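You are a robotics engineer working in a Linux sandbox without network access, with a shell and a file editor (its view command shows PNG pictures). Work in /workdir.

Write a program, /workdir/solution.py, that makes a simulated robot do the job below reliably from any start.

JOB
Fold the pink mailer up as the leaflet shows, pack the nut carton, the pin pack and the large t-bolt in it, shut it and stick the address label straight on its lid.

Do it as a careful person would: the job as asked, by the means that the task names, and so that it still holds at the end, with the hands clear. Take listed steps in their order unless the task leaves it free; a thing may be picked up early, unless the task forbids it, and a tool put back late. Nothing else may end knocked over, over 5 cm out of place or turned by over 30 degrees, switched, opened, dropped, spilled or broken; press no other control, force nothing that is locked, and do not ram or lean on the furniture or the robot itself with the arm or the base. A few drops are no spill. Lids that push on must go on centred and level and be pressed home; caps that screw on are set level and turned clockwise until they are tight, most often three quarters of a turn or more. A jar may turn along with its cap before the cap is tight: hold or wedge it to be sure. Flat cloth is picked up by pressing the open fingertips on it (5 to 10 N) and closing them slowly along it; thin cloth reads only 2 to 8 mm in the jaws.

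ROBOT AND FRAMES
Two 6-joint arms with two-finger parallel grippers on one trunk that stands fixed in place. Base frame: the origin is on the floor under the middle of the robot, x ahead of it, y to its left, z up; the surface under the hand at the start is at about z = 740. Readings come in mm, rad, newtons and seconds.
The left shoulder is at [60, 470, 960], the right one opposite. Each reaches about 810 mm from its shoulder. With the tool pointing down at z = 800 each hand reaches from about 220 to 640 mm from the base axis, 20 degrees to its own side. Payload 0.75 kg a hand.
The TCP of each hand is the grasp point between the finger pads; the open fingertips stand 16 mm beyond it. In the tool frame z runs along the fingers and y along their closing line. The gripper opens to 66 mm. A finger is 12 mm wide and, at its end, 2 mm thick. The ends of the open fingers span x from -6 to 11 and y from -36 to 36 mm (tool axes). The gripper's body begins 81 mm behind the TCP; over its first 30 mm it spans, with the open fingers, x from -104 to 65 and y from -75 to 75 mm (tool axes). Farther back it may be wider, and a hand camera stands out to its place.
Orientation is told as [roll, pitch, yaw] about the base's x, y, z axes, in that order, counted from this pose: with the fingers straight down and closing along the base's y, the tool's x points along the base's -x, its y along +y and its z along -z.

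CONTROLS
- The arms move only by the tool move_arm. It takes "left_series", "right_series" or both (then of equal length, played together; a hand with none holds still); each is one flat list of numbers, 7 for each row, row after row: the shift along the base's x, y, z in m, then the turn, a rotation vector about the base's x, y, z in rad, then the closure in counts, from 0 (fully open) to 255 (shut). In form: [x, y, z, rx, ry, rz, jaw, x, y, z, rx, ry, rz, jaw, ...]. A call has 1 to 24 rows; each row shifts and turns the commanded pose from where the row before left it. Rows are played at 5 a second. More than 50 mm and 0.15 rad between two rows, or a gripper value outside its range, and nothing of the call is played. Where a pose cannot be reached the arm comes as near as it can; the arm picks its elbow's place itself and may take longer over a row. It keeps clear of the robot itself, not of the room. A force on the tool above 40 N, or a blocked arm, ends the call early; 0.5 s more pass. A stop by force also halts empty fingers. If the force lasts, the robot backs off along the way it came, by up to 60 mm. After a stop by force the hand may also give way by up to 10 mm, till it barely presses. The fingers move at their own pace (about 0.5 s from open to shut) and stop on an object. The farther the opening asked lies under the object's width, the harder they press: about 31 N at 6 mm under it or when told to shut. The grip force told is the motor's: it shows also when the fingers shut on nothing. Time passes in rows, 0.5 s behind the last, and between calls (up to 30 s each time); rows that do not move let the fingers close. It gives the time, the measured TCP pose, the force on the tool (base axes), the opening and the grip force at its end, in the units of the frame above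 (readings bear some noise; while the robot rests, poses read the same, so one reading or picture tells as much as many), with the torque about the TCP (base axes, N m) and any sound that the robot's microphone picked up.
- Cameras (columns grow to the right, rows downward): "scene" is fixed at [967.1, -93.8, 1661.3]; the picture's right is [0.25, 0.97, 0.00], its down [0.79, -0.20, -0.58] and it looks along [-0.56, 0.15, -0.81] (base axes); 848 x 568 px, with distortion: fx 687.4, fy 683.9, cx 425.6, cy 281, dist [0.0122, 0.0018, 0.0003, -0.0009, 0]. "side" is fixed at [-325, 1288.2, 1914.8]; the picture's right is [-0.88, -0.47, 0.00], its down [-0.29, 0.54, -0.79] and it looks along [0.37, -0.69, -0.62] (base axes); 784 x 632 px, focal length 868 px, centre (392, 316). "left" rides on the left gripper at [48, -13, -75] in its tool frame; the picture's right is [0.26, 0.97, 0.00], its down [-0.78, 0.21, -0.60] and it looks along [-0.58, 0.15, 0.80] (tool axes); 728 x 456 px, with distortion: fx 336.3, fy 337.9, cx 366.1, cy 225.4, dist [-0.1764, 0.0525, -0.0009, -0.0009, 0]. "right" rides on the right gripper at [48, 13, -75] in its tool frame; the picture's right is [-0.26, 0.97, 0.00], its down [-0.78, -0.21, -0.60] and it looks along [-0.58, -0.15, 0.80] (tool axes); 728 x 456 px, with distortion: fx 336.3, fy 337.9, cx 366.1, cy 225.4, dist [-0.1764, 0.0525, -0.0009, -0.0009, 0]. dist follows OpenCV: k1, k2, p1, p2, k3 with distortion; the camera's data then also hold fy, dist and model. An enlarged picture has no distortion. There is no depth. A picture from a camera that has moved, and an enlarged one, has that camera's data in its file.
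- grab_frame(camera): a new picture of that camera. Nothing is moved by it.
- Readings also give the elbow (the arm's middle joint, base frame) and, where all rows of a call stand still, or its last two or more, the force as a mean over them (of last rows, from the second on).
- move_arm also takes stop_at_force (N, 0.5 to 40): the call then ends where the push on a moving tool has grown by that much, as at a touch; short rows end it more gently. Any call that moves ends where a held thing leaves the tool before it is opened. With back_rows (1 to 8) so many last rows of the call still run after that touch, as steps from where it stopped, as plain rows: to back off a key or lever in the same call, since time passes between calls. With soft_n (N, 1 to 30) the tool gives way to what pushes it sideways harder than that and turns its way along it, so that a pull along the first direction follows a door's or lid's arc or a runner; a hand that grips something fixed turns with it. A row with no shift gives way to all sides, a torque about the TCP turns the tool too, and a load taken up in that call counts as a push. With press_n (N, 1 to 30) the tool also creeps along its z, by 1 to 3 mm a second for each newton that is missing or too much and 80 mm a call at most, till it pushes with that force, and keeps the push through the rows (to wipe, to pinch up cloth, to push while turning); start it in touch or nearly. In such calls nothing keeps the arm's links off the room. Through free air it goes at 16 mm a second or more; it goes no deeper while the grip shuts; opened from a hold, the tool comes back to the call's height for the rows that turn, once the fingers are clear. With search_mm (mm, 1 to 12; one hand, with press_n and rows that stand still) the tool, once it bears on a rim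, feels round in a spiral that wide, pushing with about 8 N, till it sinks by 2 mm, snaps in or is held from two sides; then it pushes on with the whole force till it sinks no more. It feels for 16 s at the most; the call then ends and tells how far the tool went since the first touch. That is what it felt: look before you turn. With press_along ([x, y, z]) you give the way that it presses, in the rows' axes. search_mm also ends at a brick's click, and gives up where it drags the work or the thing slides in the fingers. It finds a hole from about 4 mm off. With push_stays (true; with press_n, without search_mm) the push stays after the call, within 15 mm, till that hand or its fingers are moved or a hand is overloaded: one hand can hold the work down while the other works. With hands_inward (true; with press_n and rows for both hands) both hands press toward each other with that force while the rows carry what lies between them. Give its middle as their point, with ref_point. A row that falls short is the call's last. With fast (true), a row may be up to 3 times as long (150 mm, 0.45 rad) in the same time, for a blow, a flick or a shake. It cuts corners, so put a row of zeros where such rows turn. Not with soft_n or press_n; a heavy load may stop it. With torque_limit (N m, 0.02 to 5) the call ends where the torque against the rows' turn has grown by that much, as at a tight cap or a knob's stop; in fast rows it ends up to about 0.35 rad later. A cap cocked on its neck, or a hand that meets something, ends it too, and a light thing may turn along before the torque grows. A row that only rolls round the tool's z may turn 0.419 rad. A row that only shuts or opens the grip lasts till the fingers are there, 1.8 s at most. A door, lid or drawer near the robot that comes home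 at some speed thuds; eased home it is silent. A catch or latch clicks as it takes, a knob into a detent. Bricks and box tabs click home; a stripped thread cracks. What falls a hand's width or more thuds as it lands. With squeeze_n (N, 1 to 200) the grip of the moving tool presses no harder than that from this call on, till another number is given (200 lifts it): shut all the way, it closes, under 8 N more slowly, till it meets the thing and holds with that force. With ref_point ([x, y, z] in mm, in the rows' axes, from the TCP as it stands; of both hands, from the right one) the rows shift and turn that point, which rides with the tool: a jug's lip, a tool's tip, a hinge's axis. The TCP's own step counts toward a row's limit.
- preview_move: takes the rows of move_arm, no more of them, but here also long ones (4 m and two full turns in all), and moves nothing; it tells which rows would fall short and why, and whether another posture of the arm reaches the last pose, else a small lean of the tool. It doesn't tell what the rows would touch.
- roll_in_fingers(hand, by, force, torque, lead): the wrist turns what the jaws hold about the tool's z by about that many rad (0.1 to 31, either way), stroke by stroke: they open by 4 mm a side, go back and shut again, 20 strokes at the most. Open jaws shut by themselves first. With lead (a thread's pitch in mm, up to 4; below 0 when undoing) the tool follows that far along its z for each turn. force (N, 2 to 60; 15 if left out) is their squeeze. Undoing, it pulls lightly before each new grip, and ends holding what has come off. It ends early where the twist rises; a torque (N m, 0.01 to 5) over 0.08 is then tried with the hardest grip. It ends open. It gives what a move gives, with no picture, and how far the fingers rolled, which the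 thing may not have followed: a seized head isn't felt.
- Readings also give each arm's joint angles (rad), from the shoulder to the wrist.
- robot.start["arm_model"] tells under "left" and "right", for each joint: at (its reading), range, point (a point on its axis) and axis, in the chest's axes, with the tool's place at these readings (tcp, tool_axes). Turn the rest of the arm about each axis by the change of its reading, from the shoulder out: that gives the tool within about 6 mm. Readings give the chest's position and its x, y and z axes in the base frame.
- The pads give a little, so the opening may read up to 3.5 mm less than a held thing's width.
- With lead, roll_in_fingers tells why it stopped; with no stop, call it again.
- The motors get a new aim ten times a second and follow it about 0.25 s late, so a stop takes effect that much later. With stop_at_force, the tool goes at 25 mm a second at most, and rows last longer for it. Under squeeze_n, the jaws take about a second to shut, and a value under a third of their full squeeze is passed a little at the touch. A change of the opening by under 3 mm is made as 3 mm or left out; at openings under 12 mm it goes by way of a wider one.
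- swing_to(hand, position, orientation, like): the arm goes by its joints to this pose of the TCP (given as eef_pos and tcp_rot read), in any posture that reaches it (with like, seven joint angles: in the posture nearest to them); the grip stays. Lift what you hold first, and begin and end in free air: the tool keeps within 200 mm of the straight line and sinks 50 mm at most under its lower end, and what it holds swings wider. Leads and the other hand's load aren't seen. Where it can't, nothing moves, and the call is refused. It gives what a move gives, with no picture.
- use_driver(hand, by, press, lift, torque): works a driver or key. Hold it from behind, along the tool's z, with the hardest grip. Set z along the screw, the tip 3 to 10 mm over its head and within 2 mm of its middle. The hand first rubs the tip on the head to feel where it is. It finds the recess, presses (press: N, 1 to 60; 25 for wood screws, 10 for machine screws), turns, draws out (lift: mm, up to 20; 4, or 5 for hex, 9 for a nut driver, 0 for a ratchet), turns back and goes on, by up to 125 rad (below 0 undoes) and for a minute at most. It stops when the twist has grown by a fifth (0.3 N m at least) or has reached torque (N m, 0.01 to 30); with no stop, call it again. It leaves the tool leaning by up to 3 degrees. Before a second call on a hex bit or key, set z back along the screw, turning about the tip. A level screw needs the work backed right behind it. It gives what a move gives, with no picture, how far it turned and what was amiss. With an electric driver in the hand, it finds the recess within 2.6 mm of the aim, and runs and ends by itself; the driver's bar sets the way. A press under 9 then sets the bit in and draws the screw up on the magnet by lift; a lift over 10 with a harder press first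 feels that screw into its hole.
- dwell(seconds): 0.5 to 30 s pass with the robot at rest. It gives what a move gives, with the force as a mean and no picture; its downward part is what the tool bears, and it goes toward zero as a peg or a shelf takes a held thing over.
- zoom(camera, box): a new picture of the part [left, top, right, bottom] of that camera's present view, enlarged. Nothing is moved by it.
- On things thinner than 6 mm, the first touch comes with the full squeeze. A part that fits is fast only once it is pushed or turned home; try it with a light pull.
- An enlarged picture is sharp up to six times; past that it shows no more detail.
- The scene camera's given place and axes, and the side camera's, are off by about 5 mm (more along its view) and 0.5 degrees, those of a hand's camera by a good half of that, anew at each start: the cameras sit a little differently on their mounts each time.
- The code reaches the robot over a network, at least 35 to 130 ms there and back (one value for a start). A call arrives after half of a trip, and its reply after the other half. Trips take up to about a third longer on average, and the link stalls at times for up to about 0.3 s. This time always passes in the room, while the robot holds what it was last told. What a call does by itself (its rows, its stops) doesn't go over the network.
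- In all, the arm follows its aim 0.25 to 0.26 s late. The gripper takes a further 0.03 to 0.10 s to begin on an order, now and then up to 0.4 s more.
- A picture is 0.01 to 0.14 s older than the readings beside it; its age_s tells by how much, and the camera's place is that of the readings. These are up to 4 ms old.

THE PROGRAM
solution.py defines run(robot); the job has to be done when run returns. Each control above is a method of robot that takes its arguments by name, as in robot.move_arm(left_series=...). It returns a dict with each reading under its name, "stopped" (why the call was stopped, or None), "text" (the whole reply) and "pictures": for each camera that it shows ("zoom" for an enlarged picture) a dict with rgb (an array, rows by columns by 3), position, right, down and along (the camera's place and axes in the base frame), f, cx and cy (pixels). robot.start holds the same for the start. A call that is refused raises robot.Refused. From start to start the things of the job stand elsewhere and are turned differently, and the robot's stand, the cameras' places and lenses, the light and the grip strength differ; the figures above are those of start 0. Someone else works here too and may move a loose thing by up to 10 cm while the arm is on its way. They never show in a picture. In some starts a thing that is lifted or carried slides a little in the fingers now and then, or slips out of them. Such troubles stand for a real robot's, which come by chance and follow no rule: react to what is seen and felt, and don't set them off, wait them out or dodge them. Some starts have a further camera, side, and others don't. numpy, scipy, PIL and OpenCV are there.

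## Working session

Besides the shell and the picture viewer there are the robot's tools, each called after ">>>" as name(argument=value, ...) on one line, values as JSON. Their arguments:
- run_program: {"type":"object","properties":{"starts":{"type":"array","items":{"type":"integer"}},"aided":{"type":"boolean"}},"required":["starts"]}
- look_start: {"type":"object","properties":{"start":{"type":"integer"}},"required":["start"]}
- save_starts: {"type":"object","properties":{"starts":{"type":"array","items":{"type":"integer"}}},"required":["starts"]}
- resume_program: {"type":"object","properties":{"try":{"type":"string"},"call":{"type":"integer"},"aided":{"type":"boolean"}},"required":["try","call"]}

Start 0 reads:
time_s: 0.0
left_eef_pos: [333.5, 252.3, 1077.9]
left_tcp_rot: [0.012, 0.015, -0.003]
left_contact_force: [0.1, 0.3, 0.2]
left_torque: [-0.02, -0.01, 0.02]
left_opening: 66.0
left_gripper_force: 0.1
left_joint angles: [0.672, -0.019, 0.0, 1.534, 0.0, 1.646, 0.668]
left_elbow: [102.0, 436.0, 1261.2]
right_eef_pos: [350.0, -27.9, 997.6]
right_tcp_rot: [-0.021, 0.014, 0.009]
right_contact_force: [-0.2, 0.7, -0.1]
right_torque: [0.01, 0.0, 0.03]
right_opening: 66.0
right_gripper_force: 0.0
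right_joint angles: [0.99, 0.691, 0.0, 0.733, 0.0, 1.744, 0.981]
right_elbow: [190.2, -272.0, 1152.8]
chest position: [0.0, 0.0, 960.0]
chest axes: [[1.0, -0.0002, 0.0], [0.0002, 1.0, 0.0], [0.0, 0.0, 1.0]]
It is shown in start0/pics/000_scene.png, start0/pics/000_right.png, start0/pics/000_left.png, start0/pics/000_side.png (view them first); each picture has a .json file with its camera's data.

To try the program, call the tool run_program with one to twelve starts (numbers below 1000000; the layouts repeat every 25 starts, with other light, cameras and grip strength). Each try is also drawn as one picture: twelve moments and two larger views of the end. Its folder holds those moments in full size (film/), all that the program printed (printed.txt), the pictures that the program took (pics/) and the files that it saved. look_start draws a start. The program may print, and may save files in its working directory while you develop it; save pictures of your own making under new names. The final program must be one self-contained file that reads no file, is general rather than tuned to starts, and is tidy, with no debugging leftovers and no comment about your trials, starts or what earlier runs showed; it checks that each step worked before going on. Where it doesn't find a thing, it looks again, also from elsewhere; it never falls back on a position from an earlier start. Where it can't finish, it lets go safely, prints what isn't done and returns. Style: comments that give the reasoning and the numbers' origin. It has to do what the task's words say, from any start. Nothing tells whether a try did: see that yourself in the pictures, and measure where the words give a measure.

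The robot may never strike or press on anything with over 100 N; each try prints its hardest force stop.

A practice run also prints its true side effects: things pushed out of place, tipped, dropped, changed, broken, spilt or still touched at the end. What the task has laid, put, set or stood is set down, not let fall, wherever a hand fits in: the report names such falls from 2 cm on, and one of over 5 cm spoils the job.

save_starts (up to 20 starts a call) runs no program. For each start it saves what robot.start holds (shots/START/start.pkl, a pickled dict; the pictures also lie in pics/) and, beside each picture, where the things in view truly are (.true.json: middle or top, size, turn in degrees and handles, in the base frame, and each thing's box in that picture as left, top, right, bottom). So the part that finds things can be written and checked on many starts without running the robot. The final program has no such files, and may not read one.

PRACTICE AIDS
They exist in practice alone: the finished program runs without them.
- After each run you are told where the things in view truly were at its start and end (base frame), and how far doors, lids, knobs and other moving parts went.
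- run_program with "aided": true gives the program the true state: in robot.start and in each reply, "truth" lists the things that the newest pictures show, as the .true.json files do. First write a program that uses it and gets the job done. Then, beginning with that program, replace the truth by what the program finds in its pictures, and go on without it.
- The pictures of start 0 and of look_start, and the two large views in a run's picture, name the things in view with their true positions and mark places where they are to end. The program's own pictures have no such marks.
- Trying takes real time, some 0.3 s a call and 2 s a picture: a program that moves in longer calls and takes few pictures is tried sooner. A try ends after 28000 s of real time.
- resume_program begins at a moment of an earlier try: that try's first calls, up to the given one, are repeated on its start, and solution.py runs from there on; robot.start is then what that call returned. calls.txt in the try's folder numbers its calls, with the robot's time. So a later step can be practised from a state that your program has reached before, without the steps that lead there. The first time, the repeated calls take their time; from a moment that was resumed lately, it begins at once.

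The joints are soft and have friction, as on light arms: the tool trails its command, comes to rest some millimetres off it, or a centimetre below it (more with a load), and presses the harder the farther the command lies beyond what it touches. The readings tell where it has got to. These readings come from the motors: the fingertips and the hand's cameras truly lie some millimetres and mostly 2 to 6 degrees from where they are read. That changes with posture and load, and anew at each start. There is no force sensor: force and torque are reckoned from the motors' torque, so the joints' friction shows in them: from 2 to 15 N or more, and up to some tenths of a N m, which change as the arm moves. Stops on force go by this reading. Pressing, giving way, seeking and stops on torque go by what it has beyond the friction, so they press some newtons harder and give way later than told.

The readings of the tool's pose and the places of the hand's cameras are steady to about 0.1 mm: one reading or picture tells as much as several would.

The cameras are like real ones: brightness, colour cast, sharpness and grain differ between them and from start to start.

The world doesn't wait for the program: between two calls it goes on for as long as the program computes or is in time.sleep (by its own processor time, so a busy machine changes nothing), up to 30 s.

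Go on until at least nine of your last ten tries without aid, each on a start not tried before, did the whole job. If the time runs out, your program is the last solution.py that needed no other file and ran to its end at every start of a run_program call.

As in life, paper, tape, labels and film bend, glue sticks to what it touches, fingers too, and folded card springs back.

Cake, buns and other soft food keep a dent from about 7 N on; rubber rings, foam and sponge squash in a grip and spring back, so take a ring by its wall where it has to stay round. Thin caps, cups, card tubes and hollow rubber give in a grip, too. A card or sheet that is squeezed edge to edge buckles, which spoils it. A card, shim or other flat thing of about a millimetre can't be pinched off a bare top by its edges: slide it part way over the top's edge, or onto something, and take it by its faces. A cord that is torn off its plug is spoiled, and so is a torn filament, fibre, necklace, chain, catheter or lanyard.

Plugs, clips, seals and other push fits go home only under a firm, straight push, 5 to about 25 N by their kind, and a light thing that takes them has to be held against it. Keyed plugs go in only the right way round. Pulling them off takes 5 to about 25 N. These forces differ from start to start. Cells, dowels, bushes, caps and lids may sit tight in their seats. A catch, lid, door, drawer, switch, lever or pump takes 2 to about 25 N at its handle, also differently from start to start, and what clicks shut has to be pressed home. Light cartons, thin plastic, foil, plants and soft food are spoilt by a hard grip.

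```bash
cd /workdir; ls -laR . | head -50; nproc; free -g; python3 -V
```

```text
.:
total 16
drwxr-xr-x  4 agent agent 4096 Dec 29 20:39 .
drwxr-xr-x 22 root  root  4096 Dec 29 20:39 ..
drwxr-xr-x  2 agent agent 4096 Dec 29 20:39 pics
drwxr-xr-x  3 agent agent 4096 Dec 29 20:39 start0

./pics:
total 8
drwxr-xr-x 2 agent agent 4096 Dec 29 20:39 .
drwxr-xr-x 4 agent agent 4096 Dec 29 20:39 ..

./start0:
total 12
drwxr-xr-x 3 agent agent 4096 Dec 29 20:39 .
drwxr-xr-x 4 agent agent 4096 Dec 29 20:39 ..
drwxr-xr-x 2 agent agent 4096 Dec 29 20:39 pics

./start0/pics:
total 2372
drwxr-xr-x 2 agent agent   4096 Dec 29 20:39 .
drwxr-xr-x 3 agent agent   4096 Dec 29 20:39 ..
-rw-r--r-- 1 agent agent    275 Jan  1  1970 000_left.json
-rw-r--r-- 1 agent agent 428563 Jan  1  1970 000_left.png
-rw-r--r-- 1 agent agent    277 Jan  1  1970 000_right.json
-rw-r--r-- 1 agent agent 487316 Jan  1  1970 000_right.png
-rw-r--r-- 1 agent agent    273 Jan  1  1970 000_scene.json
-rw-r--r-- 1 agent agent 688276 Jan  1  1970 000_scene.png
-rw-r--r-- 1 agent agent    198 Jan  1  1970 000_side.json
-rw-r--r-- 1 agent agent 792473 Jan  1  1970 000_side.png
2
               total        used        free      shared  buff/cache   available
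Mem:               3           0           3           0           0           3
Swap:              0           0           0
Python 3.13.15
```

View /workdir/start0/pics/000_scene.png

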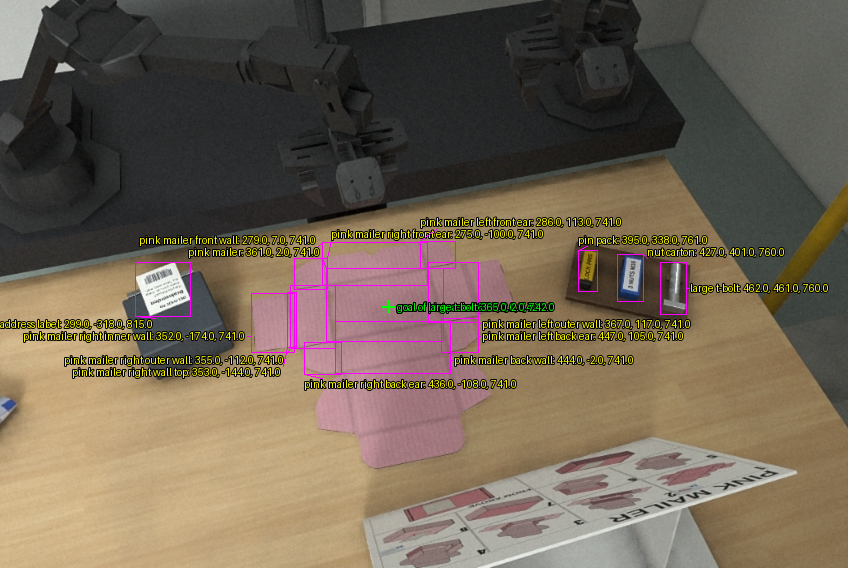

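View /workdir/start0/pics/000_right.png

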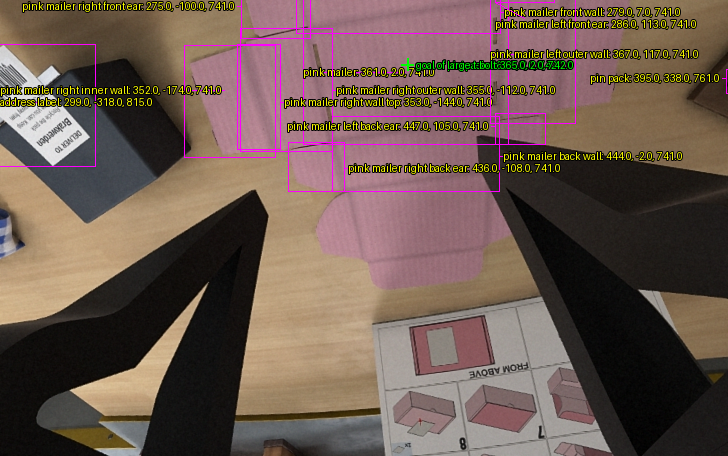

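View /workdir/start0/pics/000_left.png

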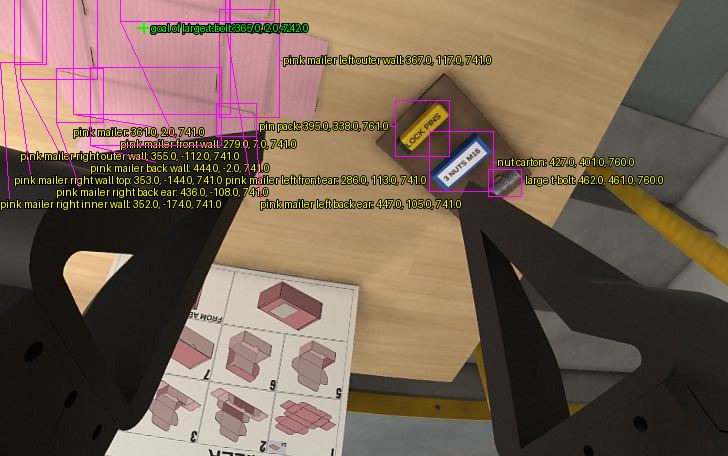

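View /workdir/start0/pics/000_side.png

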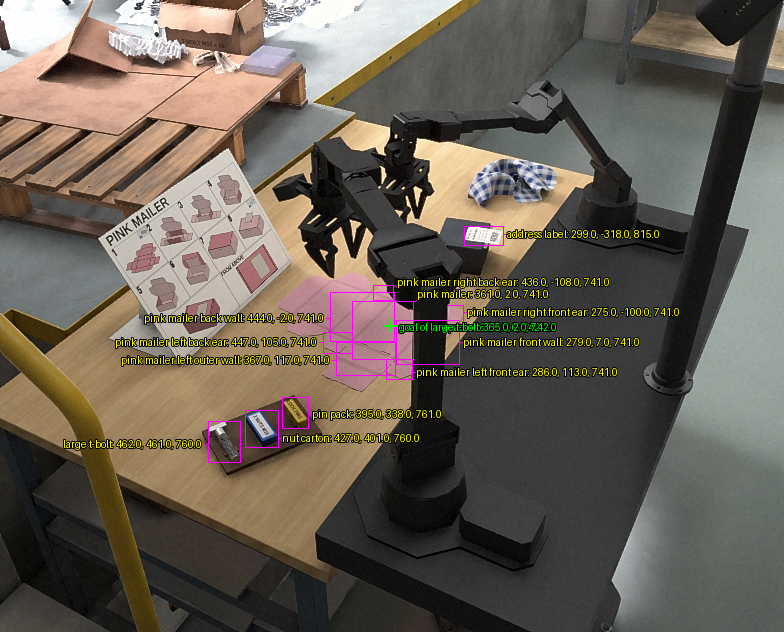

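>>> save_starts(starts=[0,1,2,3,4,5,6,7,8,9,10,11,12,13,14,15,16,17,18,19])

```text
shots/0: start.pkl, pics/000_scene.true.json, pics/000_right.true.json, pics/000_left.true.json, pics/000_side.true.json
shots/1: start.pkl, pics/000_scene.true.json, pics/000_right.true.json, pics/000_left.true.json, pics/000_side.true.json
shots/2: start.pkl, pics/000_scene.true.json, pics/000_right.true.json, pics/000_left.true.json, pics/000_side.true.json
shots/3: start.pkl, pics/000_scene.true.json, pics/000_right.true.json, pics/000_left.true.json, pics/000_side.true.json
shots/4: start.pkl, pics/000_scene.true.json, pics/000_right.true.json, pics/000_left.true.json, pics/000_side.true.json
shots/5: start.pkl, pics/000_scene.true.json, pics/000_right.true.json, pics/000_left.true.json, pics/000_side.true.json
shots/6: start.pkl, pics/000_scene.true.json, pics/000_right.true.json, pics/000_left.true.json, pics/000_side.true.json
shots/7: start.pkl, pics/000_scene.true.json, pics/000_right.true.json, pics/000_left.true.json, pics/000_side.true.json
shots/8: start.pkl, pics/000_scene.true.json, pics/000_right.true.json, pics/000_left.true.json, pics/000_side.true.json
shots/9: start.pkl, pics/000_scene.true.json, pics/000_right.true.json, pics/000_left.true.json, pics/000_side.true.json
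shots/10: start.pkl, pics/000_scene.true.json, pics/000_right.true.json, pics/000_left.true.json, pics/000_side.true.json
shots/11: start.pkl, pics/000_scene.true.json, pics/000_right.true.json, pics/000_left.true.json, pics/000_side.true.json
shots/12: start.pkl, pics/000_scene.true.json, pics/000_right.true.json, pics/000_left.true.json, pics/000_side.true.json
shots/13: start.pkl, pics/000_scene.true.json, pics/000_right.true.json, pics/000_left.true.json, pics/000_side.true.json
shots/14: start.pkl, pics/000_scene.true.json, pics/000_right.true.json, pics/000_left.true.json, pics/000_side.true.json
shots/15: start.pkl, pics/000_scene.true.json, pics/000_right.true.json, pics/000_left.true.json, pics/000_side.true.json
shots/16: start.pkl, pics/000_scene.true.json, pics/000_right.true.json, pics/000_left.true.json, pics/000_side.true.json
shots/17: start.pkl, pics/000_scene.true.json, pics/000_right.true.json, pics/000_left.true.json, pics/000_side.true.json
shots/18: start.pkl, pics/000_scene.true.json, pics/000_right.true.json, pics/000_left.true.json, pics/000_side.true.json
shots/19: start.pkl, pics/000_scene.true.json, pics/000_right.true.json, pics/000_left.true.json, pics/000_side.true.json
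```

```bash
cd /workdir; cat start0/pics/*.json; ls -R shots | head -40; pip list 2>/dev/null
```

```text
{"position": [286.4, 239.5, 1152.3], "right": [-0.2554, 0.9667, 0.0139], "down": [0.7855, 0.1991, 0.586], "along": [0.5638, 0.1606, -0.8102], "f": 336.3, "cx": 366.1, "cy": 225.4, "fy": 337.9, "dist": [-0.1764, 0.0525, -0.0009, -0.0009, 0], "model": "radial", "age_s": 0.103}{"position": [302.3, -13.9, 1072.1], "right": [0.2457, 0.9689, -0.0255], "down": [0.7863, -0.1839, 0.5898], "along": [0.5669, -0.165, -0.8071], "f": 336.3, "cx": 366.1, "cy": 225.4, "fy": 337.9, "dist": [-0.1764, 0.0525, -0.0009, -0.0009, 0], "model": "radial", "age_s": 0.107}{"position": [967.1, -93.8, 1661.3], "right": [0.2513, 0.9679, 0.0], "down": [0.7869, -0.2044, -0.5822], "along": [-0.5635, 0.1463, -0.8131], "f": 687.4, "cx": 425.6, "cy": 281.0, "fy": 683.9, "dist": [0.0122, 0.0018, 0.0003, -0.0009, 0], "model": "radial", "age_s": 0.089}{"position": [-325.0, 1288.2, 1914.8], "right": [-0.8822, -0.4709, 0.0], "down": [-0.2906, 0.5443, -0.7869], "along": [0.3706, -0.6942, -0.617], "f": 868.2, "cx": 392.0, "cy": 316.0, "age_s": 0.103}shots:
0
1
10
11
12
13
14
15
16
17
18
19
2
3
4
5
6
7
8
9

shots/0:
pics
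start.pkl

shots/0/pics:
000_left.json
000_left.png
000_left.true.json
000_right.json
000_right.png
000_right.true.json
000_scene.json
000_scene.png
000_scene.true.json
000_side.json
000_side.png
000_side.true.json
```

```bash
cd /workdir; cat shots/0/pics/000_scene.true.json; echo; python3 -c "
import pickle
d=pickle.load(open('shots/0/start.pkl','rb'))
for k,v in d.items():
    if k=='pictures':
        for c,p in v.items(): print(c,{a:(b.shape if a=='rgb' else b) for a,b in p.items()})
    else: print(k,':',v)
"; python3 -c "import numpy,scipy,cv2,PIL;print(numpy.__version__,scipy.__version__,cv2.__version__,PIL.__version__)"; python3 -c "import matplotlib"; python3 -c "import mujoco"
```

```text
{"time_s": 0.0, "things": [{"name": "pink mailer", "centre": [361.0, 2.0, 741.0], "size": [171.0, 107.0, 2.0], "yaw": -93.0, "tilt": 0, "foot_top_z": [740.0, 742.0], "box": [326, 268, 443, 341]}, {"name": "nut carton", "centre": [427.0, 401.0, 760.0], "size": [30.0, 78.0, 17.0], "yaw": 60.0, "tilt": 0, "foot_top_z": [752.0, 769.0], "box": [617, 254, 643, 301]}, {"name": "pink mailer inside", "top": [365.0, 2.0, 742.0], "size": [132.0, 81.0], "yaw": -93.0}, {"name": "pin pack", "centre": [395.0, 338.0, 761.0], "size": [20.0, 70.0, 18.0], "yaw": 60.0, "tilt": 0, "foot_top_z": [752.0, 770.0], "box": [578, 250, 597, 291]}, {"name": "large t-bolt", "centre": [462.0, 461.0, 760.0], "size": [34.0, 90.0, 16.0], "yaw": 60.0, "tilt": 0, "foot_top_z": [752.0, 768.0], "box": [660, 262, 686, 314]}, {"name": "address label", "centre": [299.0, -318.0, 815.0], "size": [60.0, 80.0, 0.0], "yaw": -76.0, "tilt": 0, "foot_top_z": [814.0, 816.0], "box": [135, 262, 190, 316]}, {"name": "pink mailer front wall", "centre": [279.0, 7.0, 741.0], "moves": "turns", "axis": [0.05, 1.0, 0.0], "pivot": [308.0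, 5.0, 741.0], "now": 0.0, "shut_open": [90.0, 0.0], "box": [322, 242, 427, 285]}, {"name": "pink mailer right outer wall", "centre": [355.0, -112.0, 741.0], "moves": "turns", "axis": [-1.0, 0.05, 0.0], "pivot": [357.0, -83.0, 741.0], "now": -0.0, "shut_open": [90.0, 0.0], "box": [290, 285, 335, 348]}, {"name": "pink mailer back wall", "centre": [444.0, -2.0, 741.0], "moves": "turns", "axis": [-0.05, -1.0, 0.0], "pivot": [414.0, 0.0, 741.0], "now": -0.0, "shut_open": [90.0, 0.0], "box": [335, 321, 450, 373]}, {"name": "pink mailer right front ear", "centre": [275.0, -100.0, 741.0], "handles": [[278.0, -118.0, 741.0]], "moves": "turns", "axis": [-1.0, 0.05, 0.0], "pivot": [274.0, -77.0, 741.0], "now": -0.0, "shut_open": [90.0, 0.0], "box": [294, 258, 327, 289]}, {"name": "pink mailer right wall top", "centre": [353.0, -144.0, 741.0], "moves": "turns", "axis": [-1.0, 0.05, 0.0], "pivot": [354.0, -141.0, 741.0], "now": 0.0, "shut_open": [90.0, 0.0], "box": [287, 292, 296, 347]}, {"name": "pink mailer right back ear", "centre": [436.0, -108.0, 741.0], "handles": [[431.0, -126.0, 741.0]], "moves": "turns", "axis": [-1.0, 0.05, 0.0], "pivot": [440.0, -85.0, 741.0], "now": 0.0, "shut_open": [90.0, 0.0], "box": [304, 342, 341, 374]}, {"name": "pink mailer right inner wall", "centre": [352.0, -174.0, 741.0], "handles": [[351.0, -195.0, 741.0]], "moves": "turns", "axis": [-1.0, 0.05, 0.0], "pivot": [353.0, -146.0, 741.0], "now": 0.0, "shut_open": [90.0, 0.0], "box": [251, 293, 294, 352]}, {"name": "pink mailer left outer wall", "centre": [367.0, 117.0, 741.0], "moves": "turns", "axis": [1.0, -0.05, 0.0], "pivot": [366.0, 88.0, 741.0], "now": -0.0, "shut_open": [90.0, 0.0], "box": [428, 262, 478, 322]}, {"name": "pink mailer left front ear", "centre": [286.0, 113.0, 741.0], "handles":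 [[291.0, 131.0, 741.0]], "moves": "turns", "axis": [1.0, -0.05, 0.0], "pivot": [282.0, 90.0, 741.0], "now": -0.0, "shut_open": [90.0, 0.0], "box": [420, 241, 455, 268]}, {"name": "pink mailer left back ear", "centre": [447.0, 105.0, 741.0], "handles": [[444.0, 123.0, 741.0]], "moves": "turns", "axis": [1.0, -0.05, 0.0], "pivot": [448.0, 81.0, 741.0], "now": 0.0, "shut_open": [90.0, 0.0], "box": [441, 318, 478, 352]}]}
stopped : None
text : time_s: 0.0
left_eef_pos: [333.5, 252.3, 1077.9]
left_tcp_rot: [0.012, 0.015, -0.003]
left_contact_force: [0.1, 0.3, 0.2]
left_torque: [-0.02, -0.01, 0.02]
left_opening: 66.0
left_gripper_force: 0.1
left_joint angles: [0.672, -0.019, 0.0, 1.534, 0.0, 1.646, 0.668]
left_elbow: [102.0, 436.0, 1261.2]
right_eef_pos: [350.0, -27.9, 997.6]
right_tcp_rot: [-0.021, 0.014, 0.009]
right_contact_force: [-0.2, 0.7, -0.1]
right_torque: [0.01, 0.0, 0.03]
right_opening: 66.0
right_gripper_force: 0.0
right_joint angles: [0.99, 0.691, 0.0, 0.733, 0.0, 1.744, 0.981]
right_elbow: [190.2, -272.0, 1152.8]
chest position: [0.0, 0.0, 960.0]
chest axes: [[1.0, -0.0002, 0.0], [0.0002, 1.0, 0.0], [0.0, 0.0, 1.0]]
time_s : 0.0
left_eef_pos : [333.5, 252.3, 1077.9]
left_tcp_rot : [0.012, 0.015, -0.003]
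left_contact_force : [0.1, 0.3, 0.2]
left_torque : [-0.02, -0.01, 0.02]
left_opening : 66.0
left_gripper_force : 0.1
left_joint angles : [0.672, -0.019, 0.0, 1.534, 0.0, 1.646, 0.668]
left_elbow : [102.0, 436.0, 1261.2]
right_eef_pos : [350.0, -27.9, 997.6]
right_tcp_rot : [-0.021, 0.014, 0.009]
right_contact_force : [-0.2, 0.7, -0.1]
right_torque : [0.01, 0.0, 0.03]
right_opening : 66.0
right_gripper_force : 0.0
right_joint angles : [0.99, 0.691, 0.0, 0.733, 0.0, 1.744, 0.981]
right_elbow : [190.2, -272.0, 1152.8]
chest position : [0.0, 0.0, 960.0]
chest axes : [[1.0, -0.0002, 0.0], [0.0002, 1.0, 0.0], [0.0, 0.0, 1.0]]
scene {'position': array([ 967.1,  -93.8, 1661.3]), 'right': array([0.2513, 0.9679, 0.    ]), 'down': array([ 0.7869, -0.2044, -0.5822]), 'along': array([-0.5635,  0.1463, -0.8131]), 'f': 687.4, 'cx': 425.6, 'cy': 281.0, 'fy': 683.9, 'dist': array([ 0.0122,  0.0018,  0.0003, -0.0009,  0.    ]), 'model': 'radial', 'age_s': 0.089, 'rgb': (568, 848, 3)}
right {'position': array([ 302.3,  -13.9, 1072.1]), 'right': array([ 0.2457,  0.9689, -0.0255]), 'down': array([ 0.7863, -0.1839,  0.5898]), 'along': array([ 0.5669, -0.165 , -0.8071]), 'f': 336.3, 'cx': 366.1, 'cy': 225.4, 'fy': 337.9, 'dist': array([-0.1764,  0.0525, -0.0009, -0.0009,  0.    ]), 'model': 'radial', 'age_s': 0.107, 'rgb': (456, 728, 3)}
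left {'position': array([ 286.4,  239.5, 1152.3]), 'right': array([-0.2554,  0.9667,  0.0139]), 'down': array([0.7855, 0.1991, 0.586 ]), 'along': array([ 0.5638,  0.1606, -0.8102]), 'f': 336.3, 'cx': 366.1, 'cy': 225.4, 'fy': 337.9, 'dist': array([-0.1764,  0.0525, -0.0009, -0.0009,  0.    ]), 'model': 'radial', 'age_s': 0.103, 'rgb': (456, 728, 3)}
side {'position': array([-325. , 1288.2, 1914.8]), 'right': array([-0.8822, -0.4709,  0.    ]), 'down': array([-0.2906,  0.5443, -0.7869]), 'along': array([ 0.3706, -0.6942, -0.617 ]), 'f': 868.2, 'cx': 392.0, 'cy': 316.0, 'age_s': 0.103, 'rgb': (632, 784, 3)}
arm_model : {'left': {'at': [0.67143, -0.01868, 0.0, 1.53432, 0.00087, 1.64637, 0.66794], 'range': [[-3.05433, 3.05433], [-1.81514, 1.22173], [0.0, 0.0], [0.03491, 3.10669], [-3.05433, 3.05433], [-1.8326, 2.19911], [-3.05433, 3.05433]], 'point': [[60.0, 470.0, -48.0], [60.0, 470.0, 0.0], [60.0, 470.0, 0.0], [102.2, 436.5, 301.1], [258.6, 312.2, 312.1], [336.7, 250.1, 317.6], [335.0, 251.4, 212.9]], 'axis': [[0.0, 0.0, -1.0], [0.6221, 0.7829, 0.0], [0.0, 0.0, 0.0], [0.6221, 0.7829, 0.0], [-0.7817, 0.6212, -0.0552], [0.6221, 0.7829, -0.0008], [0.0164, -0.012, 0.9998]], 'slides': [False, False, False, False, False, False, False], 'tcp': [333.5, 252.5, 117.9], 'tool_axes': [[-0.9999, 0.0026, 0.0157], [0.0028, 0.9999, 0.012], [-0.0156, 0.012, -0.9998]]}, 'right': {'at': [0.9903, 0.69063, 0.0, 0.73304, 0.0007, 1.74323, 0.98105], 'range': [[-3.05433, 3.05433], [-1.81514, 1.22173], [0.0, 0.0], [0.03491, 3.10669], [-3.05433, 3.05433], [-1.8326, 2.19911], [-3.05433, 3.05433]], 'point': [[60.0, -470.0, -48.1], [60.0, -470.0, 0.0], [60.0, -470.0, 0.0], [190.0, -271.8, 193.3], [298.5, -106.4, 222.7], [352.8, -23.7, 237.3], [351.3, -25.9, 132.6]], 'axis': [[0.0, 0.0, 1.0], [-0.8362,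 0.5485, 0.0], [0.0, 0.0, 0.0], [-0.8362, 0.5485, 0.0], [0.5426, 0.8271, 0.1467], [-0.8362, 0.5484, 0.0007], [-0.0144, -0.0207, -0.9997]], 'slides': [False, False, False, False, False, False, False], 'tcp': [350.0, -27.8, 37.6], 'tool_axes': [[-0.9999, -0.0084, 0.0138], [-0.0087, 0.9998, -0.0206], [-0.0136, -0.0207, -0.9997]]}}
2.3.5 1.16.1 4.12.0 12.3.0Traceback (most recent call last):
  File "<string>", line 1, in <module>
    import matplotlib
ModuleNotFoundError: No module named 'matplotlib'
```

>>> save_starts(starts=[20,21,22,23,24])

```text
shots/20: start.pkl, pics/000_scene.true.json, pics/000_right.true.json, pics/000_left.true.json, pics/000_side.true.json
shots/21: start.pkl, pics/000_scene.true.json, pics/000_right.true.json, pics/000_left.true.json, pics/000_side.true.json
shots/22: start.pkl, pics/000_scene.true.json, pics/000_right.true.json, pics/000_left.true.json, pics/000_side.true.json
shots/23: start.pkl, pics/000_scene.true.json, pics/000_right.true.json, pics/000_left.true.json, pics/000_side.true.json
shots/24: start.pkl, pics/000_scene.true.json, pics/000_right.true.json, pics/000_left.true.json, pics/000_side.true.json
```

```bash
cd /workdir; python3 -c "import mujoco; print(mujoco.__version__)"; python3 -c "
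import importlib.metadata as m
print(sorted((d.metadata['Name'],d.version) for d in m.distributions()))"; which gcc g++ cc; df -h /workdir
cat > /workdir/summ.py <<'E'
import json,pickle,glob
for s in range(25):
    th={}
    for f in sorted(glob.glob(f'shots/{s}/pics/*.true.json')):
        for t in json.load(open(f))['things']: th[t['name']]=t
    d=pickle.load(open(f'shots/{s}/start.pkl','rb'))
    print('==',s,list(d['pictures']),d['left_eef_pos'],d['right_eef_pos'],d['chest position'],d['arm_model']['left']['point'][1], d['pictures']['scene']['position'])
    for n,t in th.items():
        if 'moves' in t: continue
        print('   ',n,t.get('centre',t.get('top')),t.get('size'),t.get('yaw'),t.get('foot_top_z'))
E
python3 summ.py
```

```text
3.10.0
[('PyOpenGL', '3.1.10'), ('absl-py', '2.2.2'), ('etils', '1.12.0'), ('fsspec', '2024.12.0'), ('glfw', '2.10.0'), ('importlib_resources', '6.4.4'), ('mujoco', '3.10.0'), ('numpy', '2.3.5'), ('opencv-python-headless', '4.12.0.88'), ('pillow', '12.3.0'), ('scipy', '1.16.1'), ('typing_extensions', '4.15.0'), ('zipp', '3.21.0')]
Filesystem      Size  Used Avail Use% Mounted on
/dev/vda        252G  1.6G   80G   2% /
== 0 ['scene', 'right', 'left', 'side'] [333.5, 252.3, 1077.9] [350.0, -27.9, 997.6] [0.0, 0.0, 960.0] [60.0, 470.0, 0.0] [ 967.1  -93.8 1661.3]
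    pink mailer [361.0, 2.0, 741.0] [171.0, 107.0, 2.0] -93.0 [740.0, 742.0]
    nut carton [427.0, 401.0, 760.0] [30.0, 78.0, 17.0] 60.0 [752.0, 769.0]
    pink mailer inside [365.0, 2.0, 742.0] [132.0, 81.0] -93.0 None
    pin pack [395.0, 338.0, 761.0] [20.0, 70.0, 18.0] 60.0 [752.0, 770.0]
    large t-bolt [462.0, 461.0, 760.0] [34.0, 90.0, 16.0] 60.0 [752.0, 768.0]
    address label [299.0, -318.0, 815.0] [60.0, 80.0, 0.0] -76.0 [814.0, 816.0]
== 1 ['scene', 'right', 'left', 'side'] [267.6, 112.1, 1076.6] [315.0, -160.4, 1038.4] [0.0, 0.0, 960.0] [60.0, 470.0, 0.0] [ 310.3  598.  1471.8]
    pink mailer [387.0, -165.0, 741.0] [171.0, 107.0, 2.0] -108.0 [740.0, 742.0]
    nut carton [470.0, 222.0, 760.0] [30.0, 78.0, 17.0] -10.0 [752.0, 769.0]
    pink mailer inside [391.0, -166.0, 742.0] [132.0, 81.0] -108.0 None
    pin pack [400.0, 230.0, 761.0] [20.0, 70.0, 18.0] -10.0 [752.0, 770.0]
    large t-bolt [538.0, 210.0, 760.0] [34.0, 90.0, 16.0] -10.0 [752.0, 768.0]
    address label [389.0, -475.0, 815.0] [60.0, 80.0, 0.0] -61.0 [814.0, 816.0]
== 2 ['scene', 'right', 'left', 'side'] [263.7, 121.5, 1070.7] [269.6, -103.8, 1069.1] [-0.2, -0.0, 960.2] [60.0, 470.0, 0.0] [ 236.3 -802.9 1547.1]
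    pink mailer [322.0, -67.0, 741.0] [171.0, 107.0, 2.0] -96.0 [740.0, 742.0]
    nut carton [432.0, 294.0, 760.0] [30.0, 78.0, 17.0] -106.0 [752.0, 769.0]
    pink mailer inside [326.0, -68.0, 742.0] [132.0, 81.0] -96.0 None
    pin pack [447.0, 362.0, 761.0] [20.0, 70.0, 18.0] -106.0 [752.0, 770.0]
    large t-bolt [414.0, 226.0, 760.0] [34.0, 90.0, 16.0] -106.0 [752.0, 768.0]
    address label [340.0, -422.0, 815.0] [60.0, 80.0, 0.0] -71.0 [814.0, 816.0]
== 3 ['scene', 'right', 'left', 'side'] [456.3, 284.5, 980.1] [279.5, -71.2, 1065.9] [0.3, -0.1, 960.0] [60.0, 470.0, 0.0] [ 378.8 -847.7 1537.8]
    pink mailer [322.0, -52.0, 741.0] [171.0, 107.0, 2.0] -107.0 [740.0, 742.0]
    nut carton [311.0, 297.0, 760.0] [30.0, 78.0, 17.0] 117.0 [752.0, 769.0]
    pink mailer inside [326.0, -53.0, 742.0] [132.0, 81.0] -107.0 None
    pin pack [346.0, 237.0, 761.0] [20.0, 70.0, 18.0] 117.0 [752.0, 770.0]
    large t-bolt [279.0, 359.0, 760.0] [34.0, 90.0, 16.0] 117.0 [752.0, 768.0]
    address label [319.0, -446.0, 815.0] [60.0, 80.0, 0.0] -72.0 [814.0, 816.0]
    sample board [311.0, 297.0, 749.0] [190.0, 120.0, 18.0] 117.0 [740.0, 758.0]
== 4 ['scene', 'right', 'left', 'side'] [384.4, 342.7, 1009.7] [350.7, -18.9, 993.9] [0.0, -0.1, 960.1] [60.0, 470.0, 0.0] [ 262.7  891.7 1404.5]
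    pink mailer [317.0, -29.0, 741.0] [171.0, 107.0, 2.0] -112.0 [740.0, 742.0]
    nut carton [356.0, 415.0, 760.0] [30.0, 78.0, 17.0] 89.0 [752.0, 769.0]
    pink mailer inside [321.0, -31.0, 742.0] [132.0, 81.0] -112.0 None
    pin pack [359.0, 345.0, 761.0] [20.0, 70.0, 18.0] 89.0 [752.0, 770.0]
    large t-bolt [357.0, 485.0, 760.0] [34.0, 90.0, 16.0] 89.0 [752.0, 768.0]
    address label [339.0, -353.0, 815.0] [60.0, 80.0, 0.0] -98.0 [814.0, 816.0]
    sample board [356.0, 415.0, 749.0] [190.0, 120.0, 18.0] 89.0 [740.0, 758.0]
== 5 ['scene', 'right', 'left', 'side'] [277.8, 80.7, 1062.6] [318.1, -153.1, 1056.3] [-0.2, -0.2, 960.1] [60.0, 470.0, 0.0] [  -54.5 -1194.3  1604.2]
    pink mailer [291.0, -154.0, 741.0] [171.0, 107.0, 2.0] -88.0 [740.0, 742.0]
    nut carton [361.0, 239.0, 760.0] [30.0, 78.0, 17.0] -180.0 [752.0, 769.0]
    pink mailer inside [295.0, -154.0, 742.0] [132.0, 81.0] -88.0 None
    pin pack [431.0, 243.0, 761.0] [20.0, 70.0, 18.0] -180.0 [752.0, 770.0]
    large t-bolt [291.0, 238.0, 760.0] [34.0, 90.0, 16.0] -180.0 [752.0, 768.0]
    address label [335.0, -541.0, 815.0] [60.0, 80.0, 0.0] -82.0 [814.0, 816.0]
== 6 ['scene', 'right', 'left', 'side'] [332.6, 118.8, 991.2] [389.9, -145.7, 974.2] [0.0, 0.0, 960.0] [60.0, 470.0, 0.0] [ 917.5 -453.1 1505.6]
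    pink mailer [299.0, -116.0, 741.0] [171.0, 107.0, 2.0] -93.0 [740.0, 742.0]
    nut carton [310.0, 271.0, 760.0] [30.0, 78.0, 17.0] 4.0 [752.0, 769.0]
    pink mailer inside [303.0, -117.0, 742.0] [132.0, 81.0] -93.0 None
    pin pack [241.0, 263.0, 761.0] [20.0, 70.0, 18.0] 4.0 [752.0, 770.0]
    large t-bolt [380.0, 276.0, 760.0] [34.0, 90.0, 16.0] 4.0 [752.0, 768.0]
    address label [338.0, -461.0, 815.0] [60.0, 80.0, 0.0] -51.0 [814.0, 816.0]
== 7 ['scene', 'right', 'left', 'side'] [362.9, 208.0, 1049.4] [279.1, -74.7, 1068.3] [-0.1, -0.1, 960.0] [60.0, 470.0, 0.0] [ 153.9  746.1 1438. ]
    pink mailer [298.0, -80.0, 741.0] [171.0, 107.0, 2.0] -76.0 [740.0, 742.0]
    nut carton [430.0, 344.0, 760.0] [30.0, 78.0, 17.0] 76.0 [752.0, 769.0]
    pink mailer inside [302.0, -79.0, 742.0] [132.0, 81.0] -76.0 None
    pin pack [417.0, 275.0, 761.0] [20.0, 70.0, 18.0] 76.0 [752.0, 770.0]
    large t-bolt [447.0, 412.0, 760.0] [34.0, 90.0, 16.0] 76.0 [752.0, 768.0]
    address label [389.0, -389.0, 815.0] [60.0, 80.0, 0.0] -95.0 [814.0, 816.0]
    sample board [430.0, 344.0, 749.0] [190.0, 120.0, 18.0] 76.0 [740.0, 758.0]
== 8 ['scene', 'right', 'left', 'side'] [323.4, 142.6, 1002.7] [352.8, -223.2, 1036.5] [-0.0, -0.0, 960.0] [60.0, 470.0, 0.0] [ 853.1 -481.2 1575.9]
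    pink mailer [359.0, -187.0, 741.0] [171.0, 107.0, 2.0] -68.0 [740.0, 742.0]
    nut carton [444.0, 263.0, 760.0] [30.0, 78.0, 17.0] 30.0 [752.0, 769.0]
    pink mailer inside [363.0, -185.0, 742.0] [132.0, 81.0] -68.0 None
    pin pack [385.0, 225.0, 761.0] [20.0, 70.0, 18.0] 30.0 [752.0, 770.0]
    large t-bolt [505.0, 298.0, 760.0] [34.0, 90.0, 16.0] 30.0 [752.0, 768.0]
    address label [446.0, -447.0, 815.0] [60.0, 80.0, 0.0] -65.0 [814.0, 816.0]
    sample board [444.0, 263.0, 749.0] [190.0, 120.0, 18.0] 30.0 [740.0, 758.0]
== 9 ['scene', 'right', 'left', 'side'] [339.2, 245.1, 1048.3] [341.3, -85.7, 998.3] [-0.0, 0.0, 960.3] [60.0, 470.0, 0.0] [-268.3 -479.6 1885.2]
    pink mailer [304.0, -67.0, 741.0] [171.0, 107.0, 2.0] -67.0 [740.0, 742.0]
    nut carton [425.0, 367.0, 760.0] [30.0, 78.0, 17.0] -54.0 [752.0, 769.0]
    pink mailer inside [307.0, -65.0, 742.0] [132.0, 81.0] -67.0 None
    pin pack [381.0, 421.0, 761.0] [20.0, 70.0, 18.0] -54.0 [752.0, 770.0]
    large t-bolt [467.0, 311.0, 760.0] [34.0, 90.0, 16.0] -54.0 [752.0, 768.0]
    address label [359.0, -374.0, 815.0] [60.0, 80.0, 0.0] -63.0 [814.0, 816.0]
== 10 ['scene', 'right', 'left', 'side'] [410.5, 274.5, 1032.1] [278.6, -77.3, 1059.9] [-0.2, 0.1, 960.2] [60.0, 470.0, 0.0] [ 202.4  471.4 1671.1]
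    pink mailer [319.0, -91.0, 741.0] [171.0, 107.0, 2.0] -93.0 [740.0, 742.0]
    nut carton [342.0, 288.0, 760.0] [30.0, 78.0, 17.0] -36.0 [752.0, 769.0]
    pink mailer inside [323.0, -91.0, 742.0] [132.0, 81.0] -93.0 None
    pin pack [283.0, 326.0, 761.0] [20.0, 70.0, 18.0] -36.0 [752.0, 770.0]
    large t-bolt [399.0, 247.0, 760.0] [34.0, 90.0, 16.0] -36.0 [752.0, 768.0]
    address label [307.0, -372.0, 815.0] [60.0, 80.0, 0.0] -115.0 [814.0, 816.0]
    sample board [342.0, 288.0, 749.0] [190.0, 120.0, 18.0] -36.0 [740.0, 758.0]
== 11 ['scene', 'right', 'left', 'side'] [358.1, 215.2, 1000.7] [274.9, -87.6, 1049.7] [-0.0, 0.1, 960.0] [60.0, 470.0, 0.0] [ 271.3 -812.7 1446.7]
    pink mailer [344.0, -124.0, 741.0] [171.0, 107.0, 2.0] -106.0 [740.0, 742.0]
    nut carton [425.0, 282.0, 760.0] [30.0, 78.0, 17.0] 5.0 [752.0, 769.0]
    pink mailer inside [348.0, -125.0, 742.0] [132.0, 81.0] -106.0 None
    pin pack [355.0, 272.0, 761.0] [20.0, 70.0, 18.0] 5.0 [752.0, 770.0]
    large t-bolt [495.0, 288.0, 760.0] [34.0, 90.0, 16.0] 5.0 [752.0, 768.0]
    address label [344.0, -365.0, 815.0] [60.0, 80.0, 0.0] -117.0 [814.0, 816.0]
    sample board [425.0, 282.0, 749.0] [190.0, 120.0, 18.0] 5.0 [740.0, 758.0]
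== 12 ['scene', 'right', 'left', 'side'] [393.1, 361.1, 1027.0] [286.7, -20.7, 1046.1] [-0.2, 0.0, 960.2] [60.0, 470.0, 0.0] [ 155.7 -768.1 1418.7]
    pink mailer [284.0, -31.0, 741.0] [171.0, 107.0, 2.0] -103.0 [740.0, 742.0]
    nut carton [331.0, 397.0, 760.0] [30.0, 78.0, 17.0] 88.0 [752.0, 769.0]
    pink mailer inside [288.0, -32.0, 742.0] [132.0, 81.0] -103.0 None
    pin pack [333.0, 327.0, 761.0] [20.0, 70.0, 18.0] 88.0 [752.0, 770.0]
    large t-bolt [334.0, 467.0, 760.0] [34.0, 90.0, 16.0] 88.0 [752.0, 768.0]
    address label [255.0, -354.0, 815.0] [60.0, 80.0, 0.0] -63.0 [814.0, 816.0]
    sample board [331.0, 397.0, 749.0] [190.0, 120.0, 18.0] 88.0 [740.0, 758.0]
== 13 ['scene', 'right', 'left', 'side'] [286.3, 39.0, 1074.8] [421.2, -335.9, 989.7] [0.2, 0.0, 960.1] [60.0, 470.0, 0.0] [ 293.9 -923.8 1354.6]
    pink mailer [262.0, -201.0, 741.0] [171.0, 107.0, 2.0] -101.0 [740.0, 742.0]
    nut carton [395.0, 197.0, 760.0] [30.0, 78.0, 17.0] 138.0 [752.0, 769.0]
    pink mailer inside [266.0, -202.0, 742.0] [132.0, 81.0] -101.0 None
    pin pack [450.0, 153.0, 761.0] [20.0, 70.0, 18.0] 138.0 [752.0, 770.0]
    large t-bolt [343.0, 243.0, 760.0] [34.0, 90.0, 16.0] 138.0 [752.0, 768.0]
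    address label [323.0, -430.0, 815.0] [60.0, 80.0, 0.0] -122.0 [814.0, 816.0]
    label feeder [360.0, -453.0, 777.0] [120.0, 118.0, 75.0] -122.0 [740.0, 815.0]
== 14 ['scene', 'right', 'left', 'side'] [279.7, 71.7, 1072.1] [309.6, -170.4, 1055.0] [-0.2, 0.0, 960.1] [60.0, 470.0, 0.0] [ 429.4 -741.8 1588.9]
    pink mailer [426.0, -172.0, 741.0] [171.0, 107.0, 2.0] -96.0 [740.0, 742.0]
    nut carton [490.0, 168.0, 760.0] [30.0, 78.0, 17.0] -94.0 [752.0, 769.0]
    pink mailer inside [430.0, -172.0, 742.0] [132.0, 81.0] -96.0 None
    pin pack [491.0, 238.0, 761.0] [20.0, 70.0, 18.0] -94.0 [752.0, 770.0]
    large t-bolt [485.0, 98.0, 760.0] [34.0, 90.0, 16.0] -94.0 [752.0, 768.0]
    address label [495.0, -450.0, 815.0] [60.0, 80.0, 0.0] -112.0 [814.0, 816.0]
== 15 ['scene', 'right', 'left', 'side'] [449.7, 383.2, 1012.0] [285.4, -42.0, 1061.1] [0.0, -0.1, 959.8] [60.0, 470.0, 0.0] [  87.   565.9 1645.8]
    pink mailer [352.0, -41.0, 741.0] [171.0, 107.0, 2.0] -119.0 [740.0, 742.0]
    nut carton [427.0, 406.0, 760.0] [30.0, 78.0, 17.0] -178.0 [752.0, 769.0]
    pink mailer inside [355.0, -43.0, 742.0] [132.0, 81.0] -119.0 None
    pin pack [496.0, 412.0, 761.0] [20.0, 70.0, 18.0] -178.0 [752.0, 770.0]
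    large t-bolt [357.0, 403.0, 760.0] [34.0, 90.0, 16.0] -178.0 [752.0, 768.0]
    address label [348.0, -353.0, 815.0] [60.0, 80.0, 0.0] -97.0 [814.0, 816.0]
    sample board [427.0, 406.0, 749.0] [190.0, 120.0, 18.0] -178.0 [740.0, 758.0]
== 16 ['scene', 'right', 'left', 'side'] [445.8, 356.0, 1042.0] [337.6, -101.1, 1025.8] [-0.1, -0.1, 960.0] [60.0, 470.0, 0.0] [ 258.9  885.3 1399.5]
    pink mailer [337.0, -76.0, 741.0] [171.0, 107.0, 2.0] -118.0 [740.0, 742.0]
    nut carton [310.0, 369.0, 760.0] [30.0, 78.0, 17.0] 151.0 [752.0, 769.0]
    pink mailer inside [340.0, -78.0, 742.0] [132.0, 81.0] -118.0 None
    pin pack [374.0, 339.0, 761.0] [20.0, 70.0, 18.0] 151.0 [752.0, 770.0]
    large t-bolt [249.0, 402.0, 760.0] [34.0, 90.0, 16.0] 151.0 [752.0, 768.0]
    address label [394.0, -382.0, 815.0] [60.0, 80.0, 0.0] -70.0 [814.0, 816.0]
== 17 ['scene', 'right', 'left', 'side'] [337.8, 102.4, 1011.9] [323.3, -141.9, 1017.0] [0.1, -0.1, 960.1] [60.0, 470.0, 0.0] [  83.8 -776.8 1333.3]
    pink mailer [354.0, -163.0, 741.0] [171.0, 107.0, 2.0] -90.0 [740.0, 742.0]
    nut carton [392.0, 186.0, 760.0] [30.0, 78.0, 17.0] -155.0 [752.0, 769.0]
    pink mailer inside [358.0, -163.0, 742.0] [132.0, 81.0] -90.0 None
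    pin pack [454.0, 220.0, 761.0] [20.0, 70.0, 18.0] -155.0 [752.0, 770.0]
    large t-bolt [329.0, 156.0, 760.0] [34.0, 90.0, 16.0] -155.0 [752.0, 768.0]
    address label [427.0, -358.0, 815.0] [60.0, 80.0, 0.0] -119.0 [814.0, 816.0]
    sample board [392.0, 186.0, 749.0] [190.0, 120.0, 18.0] -155.0 [740.0, 758.0]
== 18 ['scene', 'right', 'left', 'side'] [348.0, 57.0, 983.1] [434.7, -308.2, 973.0] [-0.0, -0.0, 960.0] [60.0, 470.0, 0.0] [-109.2  197.8 1600.8]
    pink mailer [300.0, -208.0, 741.0] [171.0, 107.0, 2.0] -98.0 [740.0, 742.0]
    nut carton [313.0, 134.0, 760.0] [30.0, 78.0, 17.0] -168.0 [752.0, 769.0]
    pink mailer inside [304.0, -209.0, 742.0] [132.0, 81.0] -98.0 None
    pin pack [381.0, 153.0, 761.0] [20.0, 70.0, 18.0] -168.0 [752.0, 770.0]
    large t-bolt [245.0, 119.0, 760.0] [34.0, 90.0, 16.0] -168.0 [752.0, 768.0]
    address label [334.0, -487.0, 815.0] [60.0, 80.0, 0.0] -111.0 [814.0, 816.0]
    sample board [313.0, 134.0, 749.0] [190.0, 120.0, 18.0] -168.0 [740.0, 758.0]
    label feeder [374.0, -502.0, 777.0] [120.0, 118.0, 75.0] -111.0 [740.0, 815.0]
== 19 ['scene', 'right', 'left', 'side'] [325.2, 139.1, 1016.4] [311.1, -167.4, 1045.3] [0.1, 0.2, 959.9] [60.0, 470.0, 0.0] [ 328.1  829.2 1390.4]
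    pink mailer [316.0, -175.0, 741.0] [171.0, 107.0, 2.0] -88.0 [740.0, 742.0]
    nut carton [370.0, 306.0, 760.0] [30.0, 78.0, 17.0] 149.0 [752.0, 769.0]
    pink mailer inside [320.0, -175.0, 742.0] [132.0, 81.0] -88.0 None
    pin pack [432.0, 274.0, 761.0] [20.0, 70.0, 18.0] 149.0 [752.0, 770.0]
    large t-bolt [310.0, 342.0, 760.0] [34.0, 90.0, 16.0] 149.0 [752.0, 768.0]
    address label [361.0, -422.0, 815.0] [60.0, 80.0, 0.0] -125.0 [814.0, 816.0]
    sample board [370.0, 306.0, 749.0] [190.0, 120.0, 18.0] 149.0 [740.0, 758.0]
== 20 ['scene', 'right', 'left', 'side'] [331.3, 327.9, 1009.0] [286.5, -29.8, 1037.8] [-0.0, 0.1, 960.1] [60.0, 470.0, 0.0] [ 190.5  797.8 1366.4]
    pink mailer [248.0, -30.0, 741.0] [171.0, 107.0, 2.0] -123.0 [740.0, 742.0]
    nut carton [280.0, 325.0, 760.0] [30.0, 78.0, 17.0] -121.0 [752.0, 769.0]
    pink mailer inside [252.0, -32.0, 742.0] [132.0, 81.0] -123.0 None
    pin pack [312.0, 387.0, 761.0] [20.0, 70.0, 18.0] -121.0 [752.0, 770.0]
    large t-bolt [244.0, 265.0, 760.0] [34.0, 90.0, 16.0] -121.0 [752.0, 768.0]
    address label [326.0, -346.0, 815.0] [60.0, 80.0, 0.0] -112.0 [814.0, 816.0]
    sample board [280.0, 325.0, 749.0] [190.0, 120.0, 18.0] -121.0 [740.0, 758.0]
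== 21 ['scene', 'right', 'left', 'side'] [331.6, 124.2, 1052.3] [320.2, -149.0, 1007.4] [-0.2, 0.1, 960.1] [60.0, 470.0, 0.0] [ 491.7 -777.6 1471.6]
    pink mailer [356.0, -166.0, 741.0] [171.0, 107.0, 2.0] -92.0 [740.0, 742.0]
    nut carton [391.0, 230.0, 760.0] [30.0, 78.0, 17.0] 62.0 [752.0, 769.0]
    pink mailer inside [360.0, -166.0, 742.0] [132.0, 81.0] -92.0 None
    pin pack [362.0, 167.0, 761.0] [20.0, 70.0, 18.0] 62.0 [752.0, 770.0]
    large t-bolt [423.0, 292.0, 760.0] [34.0, 90.0, 16.0] 62.0 [752.0, 768.0]
    address label [444.0, -365.0, 815.0] [60.0, 80.0, 0.0] -119.0 [814.0, 816.0]
== 22 ['scene', 'right', 'left', 'side'] [373.2, 187.9, 1010.9] [272.7, -94.7, 1076.8] [-0.1, -0.1, 960.0] [60.0, 470.0, 0.0] [ 203.1 -773.8 1475.4]
    pink mailer [351.0, -74.0, 741.0] [171.0, 107.0, 2.0] -138.0 [740.0, 742.0]
    nut carton [360.0, 272.0, 760.0] [30.0, 78.0, 17.0] -175.0 [752.0, 769.0]
    pink mailer inside [353.0, -77.0, 742.0] [132.0, 81.0] -138.0 None
    pin pack [429.0, 282.0, 761.0] [20.0, 70.0, 18.0] -175.0 [752.0, 770.0]
    large t-bolt [290.0, 265.0, 760.0] [34.0, 90.0, 16.0] -175.0 [752.0, 768.0]
    address label [324.0, -391.0, 815.0] [60.0, 80.0, 0.0] -122.0 [814.0, 816.0]
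    sample board [360.0, 272.0, 749.0] [190.0, 120.0, 18.0] -175.0 [740.0, 758.0]
== 23 ['scene', 'right', 'left', 'side'] [336.0, 467.5, 1004.8] [285.4, 24.7, 946.3] [-0.1, -0.1, 960.1] [60.0, 470.0, 0.0] [ 913.9 -528.3 1505.9]
    pink mailer [338.0, 102.0, 741.0] [171.0, 107.0, 2.0] -71.0 [740.0, 742.0]
    nut carton [362.0, 415.0, 760.0] [30.0, 78.0, 17.0] 111.0 [752.0, 769.0]
    pink mailer inside [342.0, 103.0, 742.0] [132.0, 81.0] -71.0 None
    pin pack [390.0, 351.0, 761.0] [20.0, 70.0, 18.0] 111.0 [752.0, 770.0]
    large t-bolt [336.0, 480.0, 760.0] [34.0, 90.0, 16.0] 111.0 [752.0, 768.0]
    address label [320.0, -327.0, 815.0] [60.0, 80.0, 0.0] -80.0 [814.0, 816.0]
    sample board [362.0, 415.0, 749.0] [190.0, 120.0, 18.0] 111.0 [740.0, 758.0]
== 24 ['scene', 'right', 'left', 'side'] [283.9, 55.3, 1073.6] [369.6, -316.5, 1009.8] [-0.0, -0.1, 960.1] [60.0, 470.0, 0.0] [ 118.7 -835.3 1363.3]
    pink mailer [325.0, -203.0, 741.0] [171.0, 107.0, 2.0] -117.0 [740.0, 742.0]
    nut carton [419.0, 157.0, 760.0] [30.0, 78.0, 17.0] 174.0 [752.0, 769.0]
    pink mailer inside [328.0, -205.0, 742.0] [132.0, 81.0] -117.0 None
    pin pack [489.0, 153.0, 761.0] [20.0, 70.0, 18.0] 174.0 [752.0, 770.0]
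    large t-bolt [350.0, 164.0, 760.0] [34.0, 90.0, 16.0] 174.0 [752.0, 768.0]
    address label [399.0, -450.0, 815.0] [60.0, 80.0, 0.0] -125.0 [814.0, 816.0]
    label feeder [434.0, -475.0, 777.0] [120.0, 118.0, 75.0] -125.0 [740.0, 815.0]which: no gcc in (/usr/local/sbin:/usr/local/bin:/usr/sbin:/usr/bin:/sbin:/bin)
which: no g++ in (/usr/local/sbin:/usr/local/bin:/usr/sbin:/usr/bin:/sbin:/bin)
which: no cc in (/usr/local/sbin:/usr/local/bin:/usr/sbin:/usr/bin:/sbin:/bin)
```

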